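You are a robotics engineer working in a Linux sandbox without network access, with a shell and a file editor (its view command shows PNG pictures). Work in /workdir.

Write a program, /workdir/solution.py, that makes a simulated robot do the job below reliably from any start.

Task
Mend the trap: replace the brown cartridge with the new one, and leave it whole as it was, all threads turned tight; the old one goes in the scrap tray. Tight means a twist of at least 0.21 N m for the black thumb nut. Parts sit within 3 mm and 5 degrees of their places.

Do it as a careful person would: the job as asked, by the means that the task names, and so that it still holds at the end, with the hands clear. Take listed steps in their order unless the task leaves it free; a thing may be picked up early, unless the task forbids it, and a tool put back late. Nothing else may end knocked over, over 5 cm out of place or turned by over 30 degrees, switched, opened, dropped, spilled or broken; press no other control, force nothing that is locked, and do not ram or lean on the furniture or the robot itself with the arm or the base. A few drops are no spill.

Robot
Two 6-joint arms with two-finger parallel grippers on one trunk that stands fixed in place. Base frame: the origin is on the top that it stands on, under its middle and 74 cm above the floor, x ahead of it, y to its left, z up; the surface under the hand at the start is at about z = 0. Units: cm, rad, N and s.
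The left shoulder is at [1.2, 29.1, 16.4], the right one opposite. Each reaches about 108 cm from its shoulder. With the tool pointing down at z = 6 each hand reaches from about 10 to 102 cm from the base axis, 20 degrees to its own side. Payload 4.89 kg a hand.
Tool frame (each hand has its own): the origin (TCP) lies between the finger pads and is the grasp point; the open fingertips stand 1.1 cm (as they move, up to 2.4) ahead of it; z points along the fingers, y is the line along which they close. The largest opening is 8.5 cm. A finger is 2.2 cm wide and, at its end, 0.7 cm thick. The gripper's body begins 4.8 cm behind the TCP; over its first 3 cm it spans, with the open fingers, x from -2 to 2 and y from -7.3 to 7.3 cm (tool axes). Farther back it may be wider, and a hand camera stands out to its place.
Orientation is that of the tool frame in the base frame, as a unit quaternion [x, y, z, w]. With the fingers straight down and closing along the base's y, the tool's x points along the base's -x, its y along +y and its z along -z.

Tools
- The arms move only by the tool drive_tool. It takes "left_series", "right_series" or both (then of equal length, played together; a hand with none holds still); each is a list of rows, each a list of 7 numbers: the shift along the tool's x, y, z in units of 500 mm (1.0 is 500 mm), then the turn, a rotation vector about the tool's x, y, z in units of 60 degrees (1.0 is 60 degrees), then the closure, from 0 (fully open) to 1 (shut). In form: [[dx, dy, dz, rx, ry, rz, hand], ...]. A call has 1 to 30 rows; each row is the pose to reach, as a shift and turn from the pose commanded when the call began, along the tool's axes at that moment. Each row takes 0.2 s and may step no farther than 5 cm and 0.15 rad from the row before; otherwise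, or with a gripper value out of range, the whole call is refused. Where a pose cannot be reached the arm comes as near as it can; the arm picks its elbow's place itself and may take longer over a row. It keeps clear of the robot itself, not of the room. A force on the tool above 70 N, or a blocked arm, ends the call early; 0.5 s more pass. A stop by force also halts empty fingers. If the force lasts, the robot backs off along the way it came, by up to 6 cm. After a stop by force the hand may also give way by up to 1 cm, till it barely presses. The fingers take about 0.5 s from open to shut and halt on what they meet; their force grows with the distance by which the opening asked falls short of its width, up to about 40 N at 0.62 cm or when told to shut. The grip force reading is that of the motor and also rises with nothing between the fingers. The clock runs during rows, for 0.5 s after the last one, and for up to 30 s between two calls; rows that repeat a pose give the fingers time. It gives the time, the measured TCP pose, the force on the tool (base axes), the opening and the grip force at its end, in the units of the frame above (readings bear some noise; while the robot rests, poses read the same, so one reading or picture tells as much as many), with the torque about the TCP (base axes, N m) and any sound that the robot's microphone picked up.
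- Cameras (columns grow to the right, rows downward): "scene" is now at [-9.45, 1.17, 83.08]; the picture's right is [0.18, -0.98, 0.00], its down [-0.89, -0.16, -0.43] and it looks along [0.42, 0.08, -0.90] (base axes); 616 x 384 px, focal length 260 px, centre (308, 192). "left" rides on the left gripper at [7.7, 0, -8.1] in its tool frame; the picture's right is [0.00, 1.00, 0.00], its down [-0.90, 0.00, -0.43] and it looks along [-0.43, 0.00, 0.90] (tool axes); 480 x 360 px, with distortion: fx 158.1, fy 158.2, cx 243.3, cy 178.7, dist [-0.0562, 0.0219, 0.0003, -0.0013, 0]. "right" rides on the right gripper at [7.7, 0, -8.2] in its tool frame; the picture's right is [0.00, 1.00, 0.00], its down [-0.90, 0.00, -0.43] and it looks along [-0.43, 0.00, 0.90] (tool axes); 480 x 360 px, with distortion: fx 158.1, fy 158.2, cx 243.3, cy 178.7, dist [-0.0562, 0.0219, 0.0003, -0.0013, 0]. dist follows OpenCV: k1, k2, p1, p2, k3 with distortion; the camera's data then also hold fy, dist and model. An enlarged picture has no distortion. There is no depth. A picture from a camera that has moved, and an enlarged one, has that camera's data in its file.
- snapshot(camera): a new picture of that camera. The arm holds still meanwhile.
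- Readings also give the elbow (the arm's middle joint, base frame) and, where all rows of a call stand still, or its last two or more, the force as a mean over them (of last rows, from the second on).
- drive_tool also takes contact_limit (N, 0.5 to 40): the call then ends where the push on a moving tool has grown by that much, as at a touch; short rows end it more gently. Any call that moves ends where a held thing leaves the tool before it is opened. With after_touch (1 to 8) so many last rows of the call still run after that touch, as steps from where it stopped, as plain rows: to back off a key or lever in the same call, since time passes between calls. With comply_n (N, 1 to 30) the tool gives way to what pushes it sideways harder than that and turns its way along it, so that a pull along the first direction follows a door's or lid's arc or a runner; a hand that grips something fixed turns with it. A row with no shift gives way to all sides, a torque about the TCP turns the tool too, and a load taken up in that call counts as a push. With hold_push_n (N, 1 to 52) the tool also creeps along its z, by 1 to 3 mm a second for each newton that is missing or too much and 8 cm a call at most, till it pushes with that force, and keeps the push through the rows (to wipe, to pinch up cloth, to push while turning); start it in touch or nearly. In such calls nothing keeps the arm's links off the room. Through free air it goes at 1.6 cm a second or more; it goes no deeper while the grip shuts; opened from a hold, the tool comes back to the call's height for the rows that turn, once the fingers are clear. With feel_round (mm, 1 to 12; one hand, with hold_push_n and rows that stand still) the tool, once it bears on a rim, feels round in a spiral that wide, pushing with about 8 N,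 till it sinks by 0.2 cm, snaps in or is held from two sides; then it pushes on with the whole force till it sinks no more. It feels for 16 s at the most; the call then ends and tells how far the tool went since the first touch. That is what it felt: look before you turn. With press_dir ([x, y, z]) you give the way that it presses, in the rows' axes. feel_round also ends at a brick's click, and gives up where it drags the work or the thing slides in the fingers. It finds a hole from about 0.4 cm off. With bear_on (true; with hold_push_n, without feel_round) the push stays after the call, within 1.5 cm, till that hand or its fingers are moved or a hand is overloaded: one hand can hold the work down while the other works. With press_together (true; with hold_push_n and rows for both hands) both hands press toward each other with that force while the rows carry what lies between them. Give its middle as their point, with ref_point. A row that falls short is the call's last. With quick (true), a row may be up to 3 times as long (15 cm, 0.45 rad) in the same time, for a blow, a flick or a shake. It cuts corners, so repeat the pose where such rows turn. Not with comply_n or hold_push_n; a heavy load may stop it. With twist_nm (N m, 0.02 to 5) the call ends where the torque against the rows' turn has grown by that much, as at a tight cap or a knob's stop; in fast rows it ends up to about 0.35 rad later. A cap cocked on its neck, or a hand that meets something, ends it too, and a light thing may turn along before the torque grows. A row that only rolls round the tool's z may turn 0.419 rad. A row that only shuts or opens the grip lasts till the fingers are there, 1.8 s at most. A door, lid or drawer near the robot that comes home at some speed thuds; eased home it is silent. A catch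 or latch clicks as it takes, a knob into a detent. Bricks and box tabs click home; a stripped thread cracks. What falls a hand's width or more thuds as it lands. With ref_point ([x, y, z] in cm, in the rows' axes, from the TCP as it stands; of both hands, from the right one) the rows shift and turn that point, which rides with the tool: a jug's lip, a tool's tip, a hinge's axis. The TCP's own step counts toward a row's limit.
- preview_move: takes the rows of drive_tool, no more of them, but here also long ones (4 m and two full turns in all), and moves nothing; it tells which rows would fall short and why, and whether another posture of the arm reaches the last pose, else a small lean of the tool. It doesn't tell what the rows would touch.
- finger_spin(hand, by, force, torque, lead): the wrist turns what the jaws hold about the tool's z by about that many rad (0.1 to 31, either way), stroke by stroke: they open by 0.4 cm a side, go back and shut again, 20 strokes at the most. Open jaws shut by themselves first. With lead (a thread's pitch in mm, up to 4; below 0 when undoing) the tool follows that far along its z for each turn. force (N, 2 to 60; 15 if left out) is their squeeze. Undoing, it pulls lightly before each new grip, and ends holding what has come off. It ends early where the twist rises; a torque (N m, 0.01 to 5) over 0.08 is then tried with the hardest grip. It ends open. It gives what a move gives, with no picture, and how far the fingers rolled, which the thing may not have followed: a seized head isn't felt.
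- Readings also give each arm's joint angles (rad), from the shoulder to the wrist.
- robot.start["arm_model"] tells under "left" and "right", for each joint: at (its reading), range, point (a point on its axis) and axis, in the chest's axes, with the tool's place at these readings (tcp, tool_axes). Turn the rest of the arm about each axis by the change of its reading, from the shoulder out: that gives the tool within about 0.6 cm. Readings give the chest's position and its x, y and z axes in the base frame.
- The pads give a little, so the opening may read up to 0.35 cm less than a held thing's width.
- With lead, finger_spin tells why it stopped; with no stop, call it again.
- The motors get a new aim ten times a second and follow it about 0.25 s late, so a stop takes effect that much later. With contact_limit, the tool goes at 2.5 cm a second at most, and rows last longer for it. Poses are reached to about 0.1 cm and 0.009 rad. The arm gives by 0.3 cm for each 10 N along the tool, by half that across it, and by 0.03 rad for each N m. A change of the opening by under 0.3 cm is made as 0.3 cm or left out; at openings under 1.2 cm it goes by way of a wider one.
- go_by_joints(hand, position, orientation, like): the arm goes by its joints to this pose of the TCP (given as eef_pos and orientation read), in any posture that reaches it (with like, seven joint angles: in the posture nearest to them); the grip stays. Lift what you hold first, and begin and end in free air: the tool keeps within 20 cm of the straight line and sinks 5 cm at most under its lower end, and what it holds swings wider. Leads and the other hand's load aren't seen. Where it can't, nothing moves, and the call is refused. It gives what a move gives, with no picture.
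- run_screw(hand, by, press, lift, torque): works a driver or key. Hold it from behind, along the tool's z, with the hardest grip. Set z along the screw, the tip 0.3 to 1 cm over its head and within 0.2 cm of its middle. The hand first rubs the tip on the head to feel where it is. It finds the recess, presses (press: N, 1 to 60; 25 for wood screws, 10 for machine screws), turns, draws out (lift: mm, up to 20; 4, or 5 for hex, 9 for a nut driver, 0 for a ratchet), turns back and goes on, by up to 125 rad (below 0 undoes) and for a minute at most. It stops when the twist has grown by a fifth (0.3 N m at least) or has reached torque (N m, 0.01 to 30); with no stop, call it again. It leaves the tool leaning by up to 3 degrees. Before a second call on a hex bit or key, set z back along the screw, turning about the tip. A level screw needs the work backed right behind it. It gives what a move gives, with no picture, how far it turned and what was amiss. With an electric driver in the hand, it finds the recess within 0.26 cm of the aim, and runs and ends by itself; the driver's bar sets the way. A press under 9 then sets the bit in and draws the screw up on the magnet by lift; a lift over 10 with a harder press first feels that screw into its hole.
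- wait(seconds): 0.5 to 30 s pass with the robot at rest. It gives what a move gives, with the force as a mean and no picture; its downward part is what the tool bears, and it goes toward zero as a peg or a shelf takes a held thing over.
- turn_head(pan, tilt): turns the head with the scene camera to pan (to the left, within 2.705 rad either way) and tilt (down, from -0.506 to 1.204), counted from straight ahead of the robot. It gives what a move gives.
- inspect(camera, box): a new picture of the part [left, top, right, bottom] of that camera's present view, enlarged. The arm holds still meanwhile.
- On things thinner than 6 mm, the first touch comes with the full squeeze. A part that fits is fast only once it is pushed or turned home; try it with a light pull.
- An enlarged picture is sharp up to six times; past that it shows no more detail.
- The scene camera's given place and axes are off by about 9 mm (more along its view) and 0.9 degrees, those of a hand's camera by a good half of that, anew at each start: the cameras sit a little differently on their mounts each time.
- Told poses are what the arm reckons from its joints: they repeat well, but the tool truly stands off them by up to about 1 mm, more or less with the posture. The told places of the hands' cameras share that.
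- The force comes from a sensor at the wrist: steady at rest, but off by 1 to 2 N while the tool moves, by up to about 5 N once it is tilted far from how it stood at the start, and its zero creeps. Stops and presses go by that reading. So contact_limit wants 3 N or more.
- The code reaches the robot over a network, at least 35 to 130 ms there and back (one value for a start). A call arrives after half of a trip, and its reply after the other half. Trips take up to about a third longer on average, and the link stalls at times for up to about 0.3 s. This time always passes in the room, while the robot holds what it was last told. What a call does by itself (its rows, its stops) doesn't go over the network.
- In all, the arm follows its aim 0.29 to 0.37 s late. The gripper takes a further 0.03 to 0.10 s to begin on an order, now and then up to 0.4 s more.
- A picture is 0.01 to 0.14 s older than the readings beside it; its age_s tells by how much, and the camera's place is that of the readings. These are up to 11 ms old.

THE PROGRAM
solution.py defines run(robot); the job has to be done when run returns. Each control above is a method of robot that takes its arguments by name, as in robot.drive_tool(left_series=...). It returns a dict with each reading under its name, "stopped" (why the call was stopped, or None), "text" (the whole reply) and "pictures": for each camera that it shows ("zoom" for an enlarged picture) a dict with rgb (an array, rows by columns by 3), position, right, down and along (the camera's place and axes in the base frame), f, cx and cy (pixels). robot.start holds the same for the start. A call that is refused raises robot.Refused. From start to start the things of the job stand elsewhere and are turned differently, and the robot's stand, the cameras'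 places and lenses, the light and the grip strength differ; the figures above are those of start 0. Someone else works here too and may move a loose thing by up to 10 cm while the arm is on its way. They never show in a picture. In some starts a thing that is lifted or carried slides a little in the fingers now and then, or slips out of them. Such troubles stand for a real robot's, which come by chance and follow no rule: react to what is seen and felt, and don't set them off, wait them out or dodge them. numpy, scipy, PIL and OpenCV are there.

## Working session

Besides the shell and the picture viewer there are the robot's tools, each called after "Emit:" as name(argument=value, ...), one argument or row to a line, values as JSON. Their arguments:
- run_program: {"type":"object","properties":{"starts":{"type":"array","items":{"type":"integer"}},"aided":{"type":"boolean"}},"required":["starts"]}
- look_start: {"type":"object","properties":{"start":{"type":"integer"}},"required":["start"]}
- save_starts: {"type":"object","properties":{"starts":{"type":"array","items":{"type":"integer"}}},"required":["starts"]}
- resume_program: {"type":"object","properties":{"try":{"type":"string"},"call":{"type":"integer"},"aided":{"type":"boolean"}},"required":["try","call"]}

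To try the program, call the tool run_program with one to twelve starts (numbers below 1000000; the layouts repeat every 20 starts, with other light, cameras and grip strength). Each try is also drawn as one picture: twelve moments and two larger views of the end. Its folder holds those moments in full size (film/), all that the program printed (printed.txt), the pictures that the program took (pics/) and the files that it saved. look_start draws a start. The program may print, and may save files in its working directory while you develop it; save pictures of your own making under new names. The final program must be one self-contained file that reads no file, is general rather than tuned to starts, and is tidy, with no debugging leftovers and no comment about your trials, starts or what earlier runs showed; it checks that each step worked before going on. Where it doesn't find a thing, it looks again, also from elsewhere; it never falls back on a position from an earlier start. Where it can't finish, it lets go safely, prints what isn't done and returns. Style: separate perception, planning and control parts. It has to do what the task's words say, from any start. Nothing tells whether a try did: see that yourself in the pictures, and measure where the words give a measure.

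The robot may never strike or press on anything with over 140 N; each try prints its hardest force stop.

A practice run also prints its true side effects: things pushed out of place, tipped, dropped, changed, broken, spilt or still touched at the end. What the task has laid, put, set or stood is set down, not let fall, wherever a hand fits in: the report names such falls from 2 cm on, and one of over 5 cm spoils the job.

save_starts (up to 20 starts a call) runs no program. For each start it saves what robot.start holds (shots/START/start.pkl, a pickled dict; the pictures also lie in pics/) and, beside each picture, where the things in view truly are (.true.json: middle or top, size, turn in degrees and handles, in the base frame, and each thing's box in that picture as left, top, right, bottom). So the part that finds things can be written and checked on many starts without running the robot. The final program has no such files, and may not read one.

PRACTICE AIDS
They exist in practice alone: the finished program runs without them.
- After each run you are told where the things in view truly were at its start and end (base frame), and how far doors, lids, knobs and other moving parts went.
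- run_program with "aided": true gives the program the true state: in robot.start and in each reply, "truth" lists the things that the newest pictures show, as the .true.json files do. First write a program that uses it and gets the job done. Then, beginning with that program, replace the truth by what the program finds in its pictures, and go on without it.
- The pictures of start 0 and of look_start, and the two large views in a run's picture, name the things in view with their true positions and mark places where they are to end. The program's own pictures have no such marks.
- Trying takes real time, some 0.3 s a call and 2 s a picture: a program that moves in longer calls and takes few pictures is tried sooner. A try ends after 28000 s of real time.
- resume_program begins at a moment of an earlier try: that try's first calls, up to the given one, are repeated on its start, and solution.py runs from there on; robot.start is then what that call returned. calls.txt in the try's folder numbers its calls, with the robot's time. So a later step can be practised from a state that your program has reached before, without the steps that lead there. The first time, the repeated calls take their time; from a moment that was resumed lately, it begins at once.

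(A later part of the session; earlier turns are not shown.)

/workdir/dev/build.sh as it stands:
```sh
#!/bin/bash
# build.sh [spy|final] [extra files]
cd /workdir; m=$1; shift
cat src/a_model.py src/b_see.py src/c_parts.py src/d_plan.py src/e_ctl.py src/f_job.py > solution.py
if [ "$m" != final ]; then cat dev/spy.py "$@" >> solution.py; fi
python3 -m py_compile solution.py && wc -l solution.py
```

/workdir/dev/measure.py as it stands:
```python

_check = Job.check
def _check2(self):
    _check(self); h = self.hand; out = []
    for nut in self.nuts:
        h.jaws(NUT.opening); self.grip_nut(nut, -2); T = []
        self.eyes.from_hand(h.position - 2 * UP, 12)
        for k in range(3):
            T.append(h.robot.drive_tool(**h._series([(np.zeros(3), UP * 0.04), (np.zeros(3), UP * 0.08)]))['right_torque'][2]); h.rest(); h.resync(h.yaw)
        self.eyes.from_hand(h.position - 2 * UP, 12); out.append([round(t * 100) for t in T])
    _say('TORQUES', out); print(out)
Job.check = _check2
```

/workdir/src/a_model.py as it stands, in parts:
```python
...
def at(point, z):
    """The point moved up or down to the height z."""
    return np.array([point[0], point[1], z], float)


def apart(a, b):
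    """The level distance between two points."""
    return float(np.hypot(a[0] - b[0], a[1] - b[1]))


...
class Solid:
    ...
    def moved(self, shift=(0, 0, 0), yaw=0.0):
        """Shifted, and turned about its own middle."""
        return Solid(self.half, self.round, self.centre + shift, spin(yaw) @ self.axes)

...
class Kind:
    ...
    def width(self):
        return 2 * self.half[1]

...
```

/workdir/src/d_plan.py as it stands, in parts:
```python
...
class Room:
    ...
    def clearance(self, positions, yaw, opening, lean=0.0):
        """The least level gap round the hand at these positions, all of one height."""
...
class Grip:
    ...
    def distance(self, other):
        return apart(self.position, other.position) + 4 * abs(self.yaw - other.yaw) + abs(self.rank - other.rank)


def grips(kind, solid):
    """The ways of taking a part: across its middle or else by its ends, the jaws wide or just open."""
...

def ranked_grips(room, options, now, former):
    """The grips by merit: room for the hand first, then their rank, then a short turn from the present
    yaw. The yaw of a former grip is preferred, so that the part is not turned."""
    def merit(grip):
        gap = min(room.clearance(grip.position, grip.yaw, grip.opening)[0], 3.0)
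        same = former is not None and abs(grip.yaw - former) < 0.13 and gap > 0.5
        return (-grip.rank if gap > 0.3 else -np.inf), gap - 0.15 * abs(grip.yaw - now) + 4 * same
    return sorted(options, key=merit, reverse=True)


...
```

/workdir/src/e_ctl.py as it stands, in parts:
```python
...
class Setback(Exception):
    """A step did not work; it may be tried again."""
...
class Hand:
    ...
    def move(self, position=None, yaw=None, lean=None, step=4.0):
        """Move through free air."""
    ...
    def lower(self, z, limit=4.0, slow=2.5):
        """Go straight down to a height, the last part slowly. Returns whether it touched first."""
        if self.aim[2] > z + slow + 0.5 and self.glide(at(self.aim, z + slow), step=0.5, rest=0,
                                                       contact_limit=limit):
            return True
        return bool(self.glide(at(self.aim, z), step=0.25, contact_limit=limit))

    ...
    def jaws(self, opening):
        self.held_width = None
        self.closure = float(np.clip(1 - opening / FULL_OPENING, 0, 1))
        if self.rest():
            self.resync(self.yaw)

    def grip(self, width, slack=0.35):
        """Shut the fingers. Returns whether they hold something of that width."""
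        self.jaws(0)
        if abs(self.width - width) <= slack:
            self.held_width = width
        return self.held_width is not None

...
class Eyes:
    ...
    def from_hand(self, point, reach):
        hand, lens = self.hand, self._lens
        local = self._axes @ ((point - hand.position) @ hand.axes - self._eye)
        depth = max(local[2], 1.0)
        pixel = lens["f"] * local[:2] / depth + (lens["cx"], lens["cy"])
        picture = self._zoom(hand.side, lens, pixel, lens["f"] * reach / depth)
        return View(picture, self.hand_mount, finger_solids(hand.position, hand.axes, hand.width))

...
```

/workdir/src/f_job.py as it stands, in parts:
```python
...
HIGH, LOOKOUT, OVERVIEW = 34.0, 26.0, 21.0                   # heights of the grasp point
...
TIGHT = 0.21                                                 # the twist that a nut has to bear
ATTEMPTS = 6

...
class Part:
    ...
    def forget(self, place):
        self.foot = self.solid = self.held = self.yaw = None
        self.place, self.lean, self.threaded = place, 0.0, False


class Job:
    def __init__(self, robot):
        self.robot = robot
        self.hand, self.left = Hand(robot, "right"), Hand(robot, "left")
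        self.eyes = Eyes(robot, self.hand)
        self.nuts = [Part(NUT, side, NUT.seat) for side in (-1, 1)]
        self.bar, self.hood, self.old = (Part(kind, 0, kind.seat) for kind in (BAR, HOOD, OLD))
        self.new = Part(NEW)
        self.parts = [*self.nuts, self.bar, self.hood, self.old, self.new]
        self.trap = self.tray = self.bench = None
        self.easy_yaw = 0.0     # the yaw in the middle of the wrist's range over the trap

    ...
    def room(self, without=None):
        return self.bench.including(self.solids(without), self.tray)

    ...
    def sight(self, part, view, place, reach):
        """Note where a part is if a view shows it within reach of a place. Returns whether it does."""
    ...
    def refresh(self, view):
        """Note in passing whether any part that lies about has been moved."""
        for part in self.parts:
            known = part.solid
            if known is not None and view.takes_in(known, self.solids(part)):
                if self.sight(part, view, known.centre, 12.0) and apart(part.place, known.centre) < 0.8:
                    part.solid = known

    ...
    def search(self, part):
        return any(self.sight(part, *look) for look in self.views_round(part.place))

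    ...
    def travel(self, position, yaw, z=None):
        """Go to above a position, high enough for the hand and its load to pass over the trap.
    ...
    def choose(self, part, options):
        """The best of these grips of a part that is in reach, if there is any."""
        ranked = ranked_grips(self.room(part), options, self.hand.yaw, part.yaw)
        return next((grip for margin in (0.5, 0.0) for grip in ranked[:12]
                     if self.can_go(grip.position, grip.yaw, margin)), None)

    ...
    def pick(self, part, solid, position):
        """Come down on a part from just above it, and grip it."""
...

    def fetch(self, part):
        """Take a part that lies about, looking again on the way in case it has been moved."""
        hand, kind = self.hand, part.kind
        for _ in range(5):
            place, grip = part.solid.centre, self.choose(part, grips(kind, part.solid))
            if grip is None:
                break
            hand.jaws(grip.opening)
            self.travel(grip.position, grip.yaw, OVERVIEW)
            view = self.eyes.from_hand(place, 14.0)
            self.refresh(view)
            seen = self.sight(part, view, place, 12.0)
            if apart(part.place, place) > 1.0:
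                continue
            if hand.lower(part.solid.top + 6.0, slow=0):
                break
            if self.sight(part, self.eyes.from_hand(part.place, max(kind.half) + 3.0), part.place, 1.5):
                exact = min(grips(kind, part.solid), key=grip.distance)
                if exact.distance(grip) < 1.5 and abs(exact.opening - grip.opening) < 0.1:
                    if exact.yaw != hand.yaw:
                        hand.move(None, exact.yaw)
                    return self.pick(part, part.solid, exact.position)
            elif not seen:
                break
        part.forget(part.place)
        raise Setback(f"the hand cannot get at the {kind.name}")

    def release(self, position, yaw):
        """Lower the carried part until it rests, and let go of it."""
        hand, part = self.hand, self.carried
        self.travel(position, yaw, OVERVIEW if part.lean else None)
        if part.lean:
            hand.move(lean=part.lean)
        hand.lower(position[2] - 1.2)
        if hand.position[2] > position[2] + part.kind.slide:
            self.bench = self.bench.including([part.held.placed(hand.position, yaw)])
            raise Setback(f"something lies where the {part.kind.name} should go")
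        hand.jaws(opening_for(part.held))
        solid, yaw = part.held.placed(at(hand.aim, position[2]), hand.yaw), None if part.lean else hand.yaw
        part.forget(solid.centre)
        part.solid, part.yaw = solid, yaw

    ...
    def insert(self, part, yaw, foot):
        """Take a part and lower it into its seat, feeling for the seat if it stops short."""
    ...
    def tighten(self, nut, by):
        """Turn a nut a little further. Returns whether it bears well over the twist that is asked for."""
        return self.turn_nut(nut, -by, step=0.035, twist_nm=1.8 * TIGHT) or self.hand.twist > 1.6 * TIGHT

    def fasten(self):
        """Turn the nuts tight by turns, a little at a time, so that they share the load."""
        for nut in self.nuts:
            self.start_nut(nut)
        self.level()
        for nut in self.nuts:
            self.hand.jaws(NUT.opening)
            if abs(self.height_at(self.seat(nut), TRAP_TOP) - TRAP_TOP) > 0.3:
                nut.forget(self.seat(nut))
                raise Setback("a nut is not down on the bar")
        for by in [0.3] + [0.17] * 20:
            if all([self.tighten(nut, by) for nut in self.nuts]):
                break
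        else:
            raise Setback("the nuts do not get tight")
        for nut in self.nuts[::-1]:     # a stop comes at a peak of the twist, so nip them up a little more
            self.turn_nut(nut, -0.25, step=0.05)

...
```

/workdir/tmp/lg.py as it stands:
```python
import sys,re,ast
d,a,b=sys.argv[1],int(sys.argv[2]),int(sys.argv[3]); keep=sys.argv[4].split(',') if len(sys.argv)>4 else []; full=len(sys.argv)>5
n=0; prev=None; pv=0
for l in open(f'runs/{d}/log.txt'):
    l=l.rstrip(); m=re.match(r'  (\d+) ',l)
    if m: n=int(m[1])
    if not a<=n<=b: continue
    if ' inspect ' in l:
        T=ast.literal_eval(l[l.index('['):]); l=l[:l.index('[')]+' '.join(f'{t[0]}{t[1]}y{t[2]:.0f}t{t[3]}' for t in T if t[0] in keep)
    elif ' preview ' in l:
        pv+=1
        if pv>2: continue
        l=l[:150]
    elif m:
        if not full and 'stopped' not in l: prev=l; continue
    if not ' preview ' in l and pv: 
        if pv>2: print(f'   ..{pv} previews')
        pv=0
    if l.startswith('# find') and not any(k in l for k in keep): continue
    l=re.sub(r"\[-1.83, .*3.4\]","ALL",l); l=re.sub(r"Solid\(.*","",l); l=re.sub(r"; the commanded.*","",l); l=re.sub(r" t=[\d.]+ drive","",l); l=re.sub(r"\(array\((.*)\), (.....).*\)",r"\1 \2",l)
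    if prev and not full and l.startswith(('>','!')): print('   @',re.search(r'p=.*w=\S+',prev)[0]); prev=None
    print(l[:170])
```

```bash
cd /workdir && cat > tmp/tq.py <<'E'
import sys,re,glob
for f in sorted(g for p in sys.argv[1:] for g in glob.glob(f'runs/{p}*/log.txt')):
    L=open(f).read().split('\n')
    if '> level' not in L: continue
    L=L[L.index('> level'):]; out=[]; cur=None; rounds=''
    for l in L:
        if l.startswith('> turn_nut'): cur=float(l.split()[-1]); continue
        if l.startswith('! '): rounds+='!'
        m=re.match(r"  \d+ t=\S+ drive (\d+) (\{.*\})? ?p=.*Tz=(\S+)",l)
        if not m or cur is None: continue
        tz=float(m[3]); st='stopped' in l
        if cur>0 and int(m[1]) in (11,25) and not m[2]: out.append(f'b{tz:.2f}')
        elif m[2] and '0.12' in m[2] and st: out.append('s%s:%.2f'%(re.search(r'row (\d+)',l)[1],tz))
        elif m[2] and '0.16' in m[2] and st: out.append('R')
        elif m[2] and '0.378' in m[2]: rounds+='S' if st else 'T' if tz>0.336 else '.'
    print(f.split('/')[1],*out[:8],rounds)
E
python3 tmp/tq.py 018 020 021 022; python3 - <<'E'
import glob,re,collections
W=collections.defaultdict(list)
for f in glob.glob('/workdir/runs/02[012]*/log.txt'):
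    L=open(f).read().split('\n')
    for i,l in enumerate(L):
        if l.startswith(('> pick','> grip_aslant')):
            ws=[float(m[1]) for x in L[i+1:i+9] if (m:=re.search(r'drive 3  p=.* w=(\S+)',x))]
            if ws: W[l.split()[2]].append(ws[0])
for k,v in W.items(): print(k,sorted(collections.Counter(round(x,2) for x in v).items()))
E
```

```text
018_start20 s23:-0.13 s12:-0.11 s23:-0.06 .........S.SSS
018_start21 s22:-0.07 s12:-0.13 s3:-0.07 .S.S.S.S...SSS
018_start23 s22:-0.08 s16:-0.28 s7:-0.09 s14:-0.09 .S.S.S.SSS
018_start24 s16:-0.05 s14:-0.12 s3:-0.10 .S.S.S.S.SSS
018_start25 s22:-0.08 s22:-0.47 s2:-0.15 s2:-0.47 s2:-0.17 s2:-0.49 s6:-0.11 S...S.S.S.S.S.S.S.S.S.S...!......S.TSSS
020_start27 s3:-0.14 b-0.08 s30:-0.04 b-0.04 s17:-0.10 b-0.03 ..........SS
020_start33 s28:-0.08 b-0.02 s28:-0.07 b-0.02 s20:-0.08 b-0.02 ..............S...S.S.SS
021_start32 s3:-0.06 b0.00 s17:-0.05 s15:-0.07 ................T.T.S.SS
021_start37 s28:-0.09 b0.00 s14:-0.09 s18:-0.08 b0.04 s12:-0.13 ..S.S.S.SS
021_start38 s25:-0.09 b-0.04 s27:-0.11 b-0.05 s21:-0.05 b0.00 ................S.S.S.STSS
021_start41 s27:-0.10 b-0.01 s14:-0.07 b0.02 s22:-0.05 b0.00 .............SSS
021_start42 s26:-0.14 b-0.05 s15:-0.12 s4:-0.10 b-0.04 s2:-0.52 b-0.04 s3:-0.16 ...................S.T.T..!SS
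022_start44 s27:-0.07 b-0.01 s2:-0.13 b-0.02 s20:-0.09 b0.02 s12:-0.02 ..S.......S.SS
022_start45 s26:-0.11 b-0.07 s26:-0.37 b-0.44 s2:-0.17 b-0.07 s2:-0.65 s2:-0.32 S.S.S.S.S.S.S.S.......S.....S.S.S.S.S.S.S.!....S.S.S.SS
022_start46 s27:-0.14 b-0.03 s15:-0.12 s6:-0.10 b-0.05 ...............T.S.S.S.S.SSS
022_start48 s29:-0.13 b-0.03 s15:-0.13 s22:-0.04 b-0.03 .........S.SSS
022_start50 s26:-0.15 b-0.03 s16:-0.15 b-0.05 s3:-0.09 b-0.02 .................S.S.TSS
022_start51 s26:-0.09 b-0.02 s15:-0.12 b0.03 s7:-0.11 b-0.16 s2:-0.11 .S.S.S.S.S.S.S.S.S.S.S.SST
022_start52 s24:-0.02 b0.02 s16:-0.11 s23:-0.07 b0.02 ..........SS
022_start53 s26:-0.05 b-0.02 s28:-0.06 b-0.01 s20:-0.08 b0.03 s14:-0.10 ..S.S.S.S.S.SS
022_start54 s28:-0.07 b0.03 s14:-0.08 b0.03 s6:-0.06 b0.04 .S.S.S.S.SSS
clamp [(1.2, 3), (2.39, 18), (2.4, 17), (2.41, 9), (2.42, 2), (2.45, 1)]
hood [(5.69, 2), (5.71, 4), (5.72, 10), (5.75, 2), (5.76, 7), (5.77, 1), (5.79, 3), (5.8, 38), (5.81, 10)]
brown [(0.0, 1), (3.92, 1), (3.93, 1), (3.96, 3), (3.97, 2), (3.99, 3), (4.0, 17), (4.01, 1), (4.02, 2), (4.2, 1), (4.28, 1), (5.52, 1)]
new [(0.0, 1), (3.9, 3), (3.91, 1), (3.92, 7), (3.93, 3), (3.94, 1), (3.95, 4), (3.96, 8), (3.97, 4), (3.98, 1), (3.99, 2), (4.0, 12), (5.76, 3), (6.04, 4)]
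thumb [(2.87, 2), (2.88, 8), (2.89, 3), (2.91, 8), (2.92, 20), (2.94, 3), (2.95, 4), (2.96, 14), (2.97, 1), (2.99, 5), (3.0, 7), (3.01, 15), (3.04, 1), (3.48, 4), (4.48, 2)]
```

```bash
cd /workdir && python3 tmp/lg.py 022_start43 168 256 new | cut -c1-140; echo; python3 tmp/lg.py 022_start49 417 438 nut | cut -c1-140
```

```text
   @ p=[28.4, -4.99, 17.72] j7=-0.87 w=8.52
> pick hood  [28.44, -5.01, 9.3]
   @ p=[28.37, -4.98, 12.32] j7=-0.86 w=5.8
> set_down [17.44, -5.01, 6.0] -0.79
> release [17.44, -5.01, 6.0] -0.79
  175 7  p=[17.39, -5.03, 23.34] j7=0.14 w=0.88 F=[0.6, 0.0, 0.7] Tz=-0.01 ['heard: thud', 'stopped in row 7 (right hand): the held thing le
   @ p=[28.35, -5.01, 23.34] j7=-0.86 w=5.76
! SETBACK the part slipped out of the fingers
> recover
   @ p=[17.39, -5.03, 23.34] j7=0.14 w=0.0
> lay_aside hood
> search hood
  181 inspect right new[31.8, -22.0, 2.8]y-147t0
   @ p=[17.36, -5.0, 25.99] j7=-1.35 w=0.0
> scrap
> lift_off brown cartridge
   @ p=[28.47, -5.0, 17.73] j7=-0.87 w=8.48
> pick brown cartridge  [28.44, -5.01, 8.3]
= choose brown cartridge  -> [30.2, 19.1, 5.4] 1.57 w5.7 r0
  193 inspect right new[31.8, -22.0, 2.8]y-147t0
   @ p=[30.14, 19.14, 21.52] j7=-0.58 w=4.0
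> release [30.2, 19.1, 5.4] 1.57
  195 11 {'contact_limit': 4.0} p=[30.22, 19.14, 5.49] j7=-0.58 w=4.0 F=[0.1, -0.3, 1.6] Tz=0.0 ["stopped in row 8 (right hand): the force o
   @ p=[30.18, 19.09, 10.31] j7=-0.58 w=5.76
> fit new cartridge
> insert new cartridge 1.57 3.3
> take_upright new cartridge
> fetch new cartridge
= choose new cartridge  -> [31.9, -22.1, 5.0] -1.83 w5.7 r0
  203 inspect right new[31.8, -22.0, 2.8]y-147t0
   @ p=[31.97, -22.1, 21.1] j7=2.06 w=5.76
> refresh
# find new cartridge 75 0.77 [31.82, -21.99, 2.75] z[0.0, 0.0, 1.0] err 0.03 tilt 0 0.1s
# find new cartridge 75 0.77 [31.82, -21.99, 2.75] z[0.0, 0.0, 1.0] err 0.03 tilt 0 0.1s
  206 inspect right new[31.8, -22.0, 2.8]y-147t0
# find new cartridge 75 0.86 [31.74, -22.09, 2.75] z[0.0, 0.0, 1.0] err 0.11 tilt 0 0.1s
   @ p=[31.95, -22.13, 11.6] j7=2.06 w=5.76
> pick new cartridge  [31.74, -22.09, 5.0]
   @ p=[31.8, -22.1, 5.09] j7=2.06 w=0.0
! SETBACK the fingers did not get hold of the new cartridge
> recover
   @ p=[31.67, -22.06, 21.03] j7=2.07 w=0.0
> fit new cartridge
> insert new cartridge 1.57 3.3
> take_upright new cartridge
> search new cartridge
  218 inspect right new[37.3, -13.7, 2.8]y-148t0
# find new cartridge 75 0.14 [31.68, -24.21, 2.0] z[0.01, -1.0, 0.0] err 11.91 tilt 0 0.1s
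# find new cartridge 8785 0.75 [37.39, -13.77, 2.75] z[0.0, 0.0, 1.0] err 0.11 tilt 0 1.1s
   @ p=[31.71, -21.99, 25.97] j7=-2.04 w=0.0
> fetch new cartridge
= choose new cartridge  -> [37.4, -13.8, 5.0] 0.26 w5.7 r0
  224 inspect right new[37.3, -13.7, 2.8]y-148t0
   @ p=[37.31, -13.66, 20.97] j7=0.15 w=5.72
> refresh
# find new cartridge 75 0.81 [37.24, -13.7, 2.75] z[0.0, 0.0, 1.0] err 0.06 tilt 0 0.1s
# find new cartridge 75 0.81 [37.24, -13.7, 2.75] z[0.0, 0.0, 1.0] err 0.06 tilt 0 0.1s
  227 inspect right new[37.3, -13.7, 2.8]y-148t0
# find new cartridge 75 0.8 [37.31, -13.67, 2.75] z[0.0, 0.0, 1.0] err 0.03 tilt 0 0.1s
   @ p=[37.3, -13.71, 11.48] j7=0.15 w=5.72
> pick new cartridge  [37.31, -13.67, 5.0]
DROP new cartridge [33.5 -9.9 21.6]
   @ p=[33.38, -9.85, 21.51] j7=-1.02 w=0.0
! SETBACK injected new c z22
> recover
   @ p=[33.38, -9.85, 21.51] j7=-1.02 w=0.0
> fit new cartridge
> insert new cartridge 1.57 3.3
> take_upright new cartridge
> search new cartridge
  242 inspect right new[36.8, -10.4, 2.0]y-93t90
# find new cartridge 75 0.1 [35.06, -8.92, 2.0] z[0.35, -0.94, 0.0] err 2.28 tilt 90 0.2s
# find new cartridge 10303 0.57 [36.91, -10.45, 2.0] z[-1.0, 0.05, 0.0] err 0.12 tilt 90 1.3s
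   @ p=[33.36, -9.84, 25.99] j7=-1.74 w=0.0
> fetch new cartridge
= choose new cartridge  -> [36.9, -10.5, 3.2] -0.05 w5.7 r0
  248 inspect right new[36.8, -10.4, 2.0]y-93t90
   @ p=[36.93, -10.4, 21.01] j7=0.53 w=5.76
> refresh
# find new cartridge 75 0.69 [36.76, -10.41, 2.0] z[1.0, -0.05, 0.0] err 0.05 tilt 90 0.1s
# find new cartridge 75 0.69 [36.76, -10.41, 2.0] z[1.0, -0.05, 0.0] err 0.05 tilt 90 0.1s
  251 inspect right new[36.8, -10.4, 2.0]y-93t90
# find new cartridge 75 0.64 [36.8, -10.41, 2.0] z[1.0, -0.06, 0.0] err 0.01 tilt 90 0.1s
   @ p=[36.92, -10.38, 9.99] j7=0.54 w=5.76
> pick new cartridge  [36.8, -10.41, 3.2]
  254 14 {'contact_limit': 5} p=[36.83, -10.37, 4.25] j7=0.54 w=5.76 F=[0.6, -0.2, 1.3] Tz=0.01 ["stopped in row 14 (right hand): the force 
   @ p=[36.79, -10.36, 4.46] j7=0.55 w=5.76
! SETBACK the fingers did not get hold of the new cartridge
> recover

   @ p=[31.3, 9.88, 14.86] j7=0.88 w=0.0
! SETBACK injected thumb z15
> recover
   @ p=[31.32, 9.9, 20.98] j7=0.88 w=0.0
> start_nut thumb nut
> insert thumb nut 2.88 12.2
> take_upright thumb nut
> search thumb nut
  424 inspect right nut[29.9, 16.3, 1.5]y138t90 nut[23.5, 13.0, 0.9]y60t0
# find thumb nut 75 0.0  0.1s
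# find thumb nut 8777 0.46 [29.98, 16.38, 1.45] z[-0.67, -0.74, 0.0] err 0.11 tilt 90 0.9s
   @ p=[31.35, 9.89, 25.92] j7=-1.57 w=0.0
> fetch thumb nut
= choose thumb nut  -> [30.0, 16.4, 2.7] 2.41 w3.5 r2
  429 inspect right nut[29.9, 16.3, 1.5]y138t90 nut[23.5, 13.0, 0.9]y60t0
   @ p=[30.03, 16.37, 20.94] j7=-1.44 w=3.48
> refresh
# find thumb nut 75 0.8 [23.51, 12.93, 0.9] z[0.0, 0.0, 1.0] err 0.07 tilt 0 0.1s
# find thumb nut 75 0.55 [29.88, 16.3, 1.45] z[-0.67, -0.74, 0.0] err 0.02 tilt 90 0.1s
# find thumb nut 4412 0.55 [29.88, 16.3, 1.45] z[-0.67, -0.74, 0.0] err 0.02 tilt 90 0.6s
# find thumb nut 75 0.55 [29.88, 16.3, 1.45] z[-0.67, -0.74, 0.0] err 0.02 tilt 90 0.1s
# find thumb nut 4412 0.55 [29.88, 16.3, 1.45] z[-0.67, -0.74, 0.0] err 0.02 tilt 90 0.7s
  432 inspect right nut[29.9, 16.3, 1.5]y138t90 nut[23.5, 13.0, 0.9]y60t0
# find thumb nut 75 0.58 [29.83, 16.35, 1.45] z[-0.67, -0.74, 0.0] err 0.09 tilt 90 0.1s
   @ p=[30.01, 16.41, 8.89] j7=-1.44 w=3.48
> pick thumb nut  [29.83, 16.35, 2.65]
  436 13 {'contact_limit': 5} p=[29.85, 16.37, 6.3] j7=-1.44 w=3.48 F=[0.3, 0.7, 0.6] Tz=0.0 ["stopped in row 8 (right hand): the force on t
   @ p=[29.74, 16.38, 6.49] j7=-1.44 w=3.48
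! SETBACK the fingers did not get hold of the thumb nut
> recover
```

```bash
cd /workdir && python3 tmp/lg.py 022_start54 195 275 old,brown | grep -v "^# find" | cut -c1-140; echo; python3 tmp/lg.py 022_start44 160 200 bar | cut -c1-140
```

```text
   @ p=[28.6, -3.38, 21.51] j7=-0.83 w=0.0
! SETBACK injected brown z22
> recover
   @ p=[28.6, -3.38, 21.51] j7=-0.83 w=0.0
> scrap
> search brown cartridge
  200 inspect right old[29.6, -3.2, 7.2]y-85t19
  204 inspect right old[29.6, -3.2, 7.2]y-85t19
  208 inspect scene old[29.6, -3.2, 7.2]y-85t19
  213 inspect right old[29.6, -3.2, 7.2]y-85t19
  217 inspect right old[29.6, -3.2, 7.2]y-85t19
  221 inspect right old[29.6, -3.2, 7.2]y-85t19
  225 inspect right old[29.6, -3.2, 7.2]y-85t19
  228 inspect right old[29.6, -3.2, 7.2]y-85t19
  232 inspect right old[29.6, -3.2, 7.2]y-85t19
  236 inspect right old[29.6, -3.2, 7.2]y-85t19
  240 inspect right old[29.6, -3.2, 7.2]y-85t19
   @ p=[18.51, 8.97, 26.01] j7=-1.20 w=0.0
> feel_for brown cartridge
  246 11 {'contact_limit': 5} p=[28.55, -4.99, 12.81] j7=-0.86 w=0.0 F=[0.4, -0.1, 0.5] Tz=0.03 ["stopped in row 4 (right hand): the force o
= height_at [28.51, -4.97, 0.0] 8.8 -> 10.41
   @ p=[28.56, -4.98, 14.33] j7=-0.86 w=0.0
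> lift_off brown cartridge
   @ p=[28.52, -5.04, 17.72] j7=-0.86 w=8.53
> pick brown cartridge  [28.51, -4.97, 9.91]
   @ p=[28.67, -5.89, 10.14] j7=-0.86 w=0.0
! SETBACK the fingers did not get hold of the brown cartridge
> recover
  256 6  p=[28.51, -5.19, 20.33] j7=-0.87 w=0.0 F=[0.5, -0.4, -1.3] Tz=0.01 ['stopped in row 5 (right hand): the held thing left the tool
   @ p=[28.66, -5.89, 10.14] j7=-0.86 w=0.0
! SETBACK the arm did not get where it should (stopped in row 5 (right hand): the held thing left the tool
> recover
   @ p=[28.49, -5.18, 20.94] j7=-0.86 w=0.0
> scrap
> feel_for brown cartridge
= height_at [28.51, -4.97, 0.0] 8.8 -> 8.17
   @ p=[28.54, -4.94, 12.08] j7=-0.86 w=0.0
> search brown cartridge
  269 inspect right old[41.0, -2.8, 2.0]y-158t90
   @ p=[28.5, -4.99, 25.99] j7=-1.56 w=0.0
> fetch brown cartridge
= choose brown cartridge  -> [41.1, -2.8, 3.2] 0.37 w7.2 r2
  275 inspect right old[41.0, -2.8, 2.0]y-158t90
   @ p=[41.11, -2.86, 21.06] j7=0.21 w=7.25
> refresh

DROP clamp bar [28.4 -5.4 17.8]
   @ p=[28.38, -5.38, 17.84] j7=-0.85 w=0.0
! SETBACK injected clamp z18
> recover
   @ p=[28.39, -5.39, 21.07] j7=-0.85 w=0.0
> lay_aside clamp bar
> feel_for clamp bar
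= height_at [28.52, -5.06, 0.0] 11.5 -> 10.92
   @ p=[28.49, -5.07, 14.83] j7=-0.86 w=0.0
> search clamp bar
  175 inspect right bar[26.4, -6.2, 11.5]y-89t90
# find clamp bar 75 0.0  0.1s
# find clamp bar 12586 0.43 [22.88, -6.8, 1.2] z[1.0, 0.01, 0.0] err 3.57 tilt 90 1.7s
   @ p=[28.37, -5.32, 25.98] j7=-1.58 w=0.0
> take_upright clamp bar
> fetch clamp bar
= choose clamp bar  -> [22.9, -11.2, 2.6] 1.58 w1.9 r3
  180 inspect right bar[26.4, -6.2, 11.5]y-89t90
   @ p=[22.92, -11.17, 21.01] j7=-0.90 w=1.87
> refresh
# find clamp bar 75 0.0  0.1s
# find clamp bar 5017 0.0  1.0s
# find clamp bar 75 0.0  0.1s
# find clamp bar 5017 0.0  1.0s
  183 inspect right bar[19.6, -8.6, 0.9]y-51t176
# find clamp bar 75 0.0  0.1s
   @ p=[22.89, -11.22, 8.51] j7=-0.90 w=1.87
! SETBACK the hand cannot get at the clamp bar
> recover
   @ p=[22.92, -11.22, 20.94] j7=-0.90 w=1.87
> lay_aside clamp bar
> search clamp bar
  189 inspect right bar[19.6, -8.6, 0.9]y-51t176
# find clamp bar 75 0.0  0.1s
# find clamp bar 12346 0.63 [19.66, -8.7, 0.6] z[0.0, 0.0, 1.0] err 0.12 tilt 176 1.7s
   @ p=[22.91, -6.8, 25.92] j7=-1.52 w=1.87
> lay_aside hood
  192 inspect right bar[19.6, -8.6, 0.9]y-51t176
   @ p=[28.57, -5.02, 20.92] j7=-0.87 w=1.87
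> refresh
= parking_spot hood -> [39.52308906,  4.94133005,  6.        ] -1.57
> lift_off hood
   @ p=[28.54, -5.03, 17.64] j7=-0.87 w=8.53
> pick hood  [28.52, -5.06, 9.3]
   @ p=[28.52, -5.03, 12.25] j7=-0.87 w=5.81
> set_down [39.52, 4.94, 6.0] -1.57
> release [39.52, 4.94, 6.0] -1.57
```

```bash
cd /workdir && cat > tmp/e3.py <<'E'
import sys; sys.path.insert(0,'dev'); from sub import sub
sub('e_ctl','''    def grip(self, width, slack=0.35):
        """Shut the fingers. Returns whether they hold something of that width."""
        self.jaws(0)
        if abs(self.width - width) <= slack:
''','''    def grip(self, width):
        """Shut the fingers. Returns whether they hold something of that width; the pads give a little."""
        self.jaws(0)
        if -0.35 <= self.width - width <= 0.18:
''')
sub('d_plan','''def ranked_grips(room, options, now, former):
    """The grips by merit: room for the hand first, then their rank, then a short turn from the present
    yaw. The yaw of a former grip is preferred, so that the part is not turned."""
    def merit(grip):
        gap = min(room.clearance(grip.position, grip.yaw, grip.opening)[0], 3.0)
''','''def ranked_grips(room, options, failed, now, former):
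    """The grips by merit: room for the hand first, of which there is less near a grip that has failed,
    then their rank, then a short turn from the present yaw. The yaw at which the part was set down is
    preferred, so that it is not turned."""
    def merit(grip):
        gap = min(room.clearance(grip.position, grip.yaw, grip.opening)[0], 3.0)
        gap -= sum(max(4.0 - grip.distance(other), 0) for other in failed)
''')
sub('f_job','ranked_grips(self.room(part), options, self.hand.yaw','ranked_grips(self.room(part), options, self.failed_grips, self.hand.yaw')
sub('f_job','''        self.easy_yaw = 0.0 ''','''        self.failed_grips = []
        self.easy_yaw = 0.0 ''')
sub('f_job','ATTEMPTS = 6','ATTEMPTS = 8')
s=open('src/f_job.py').read(); a=s.index('    def fetch(self'); b=s.index('    def release(self')
s=s[:a]+'''    def approach(self, part):
        """Get the hand just above a part that lies about, looking again on the way in case it has
        been moved. Returns the grip for it, or nothing if it is not to be seen or got at."""
        hand, kind = self.hand, part.kind
        for _ in range(5):
            place, grip = part.solid.centre, self.choose(part, grips(kind, part.solid))
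            if grip is None:
                return None
            hand.jaws(grip.opening)
            self.travel(grip.position, grip.yaw, OVERVIEW)
            view = self.eyes.from_hand(place, 14.0)
            self.refresh(view)
            seen = self.sight(part, view, place, 12.0)
            if apart(part.place, place) > 1.0:
                continue
            if hand.lower(part.solid.top + 6.0, slow=0):
                self.failed_grips.append(grip)
            elif self.sight(part, self.eyes.from_hand(part.place, max(kind.half) + 3.0), part.place, 1.5):
                exact = min(grips(kind, part.solid), key=grip.distance)
                if exact.distance(grip) < 1.5 and abs(exact.opening - grip.opening) < 0.1:
                    return exact
            elif not seen:
                return None
        return None

    def fetch(self, part):
        grip = self.approach(part)
        if grip is None:
            part.forget(part.place)
            raise Setback(f"the hand cannot get at the {part.kind.name}")
        if grip.yaw != self.hand.yaw:
            self.hand.move(None, grip.yaw)
        self.failed_grips.append(grip)
        self.pick(part, part.solid, grip.position)
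        self.failed_grips.clear()

'''+s[b:]; open('src/f_job.py','w').write(s)
sub('f_job','''        for by in [0.3] + [0.17] * 20:
            if all([self.tighten(nut, by) for nut in self.nuts]):
                break
        else:
''','''        turning = self.nuts
        for by in [0.3] + [0.17] * 45:
            loose = [nut for nut in turning if not self.tighten(nut, by)]
            if not loose and turning == self.nuts:
                break
            turning = loose or self.nuts
        else:
''')
E
python3 tmp/e3.py && dev/build.sh spy dev/measure.py && sed -n '/def fasten/,/# ---- Ending/p' src/f_job.py
```

```text
1902 solution.py
    def fasten(self):
        """Turn the nuts tight by turns, a little at a time, so that they share the load."""
        for nut in self.nuts:
            self.start_nut(nut)
        self.level()
        for nut in self.nuts:
            self.hand.jaws(NUT.opening)
            if abs(self.height_at(self.seat(nut), TRAP_TOP) - TRAP_TOP) > 0.3:
                nut.forget(self.seat(nut))
                raise Setback("a nut is not down on the bar")
        turning = self.nuts
        for by in [0.3] + [0.17] * 45:
            loose = [nut for nut in turning if not self.tighten(nut, by)]
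            if not loose and turning == self.nuts:
                break
            turning = loose or self.nuts
        else:
            raise Setback("the nuts do not get tight")
        for nut in self.nuts[::-1]:     # a stop comes at a peak of the twist, so nip them up a little more
            self.turn_nut(nut, -0.25, step=0.05)

    # ---- Ending -----------------------------------------------------------------------
```

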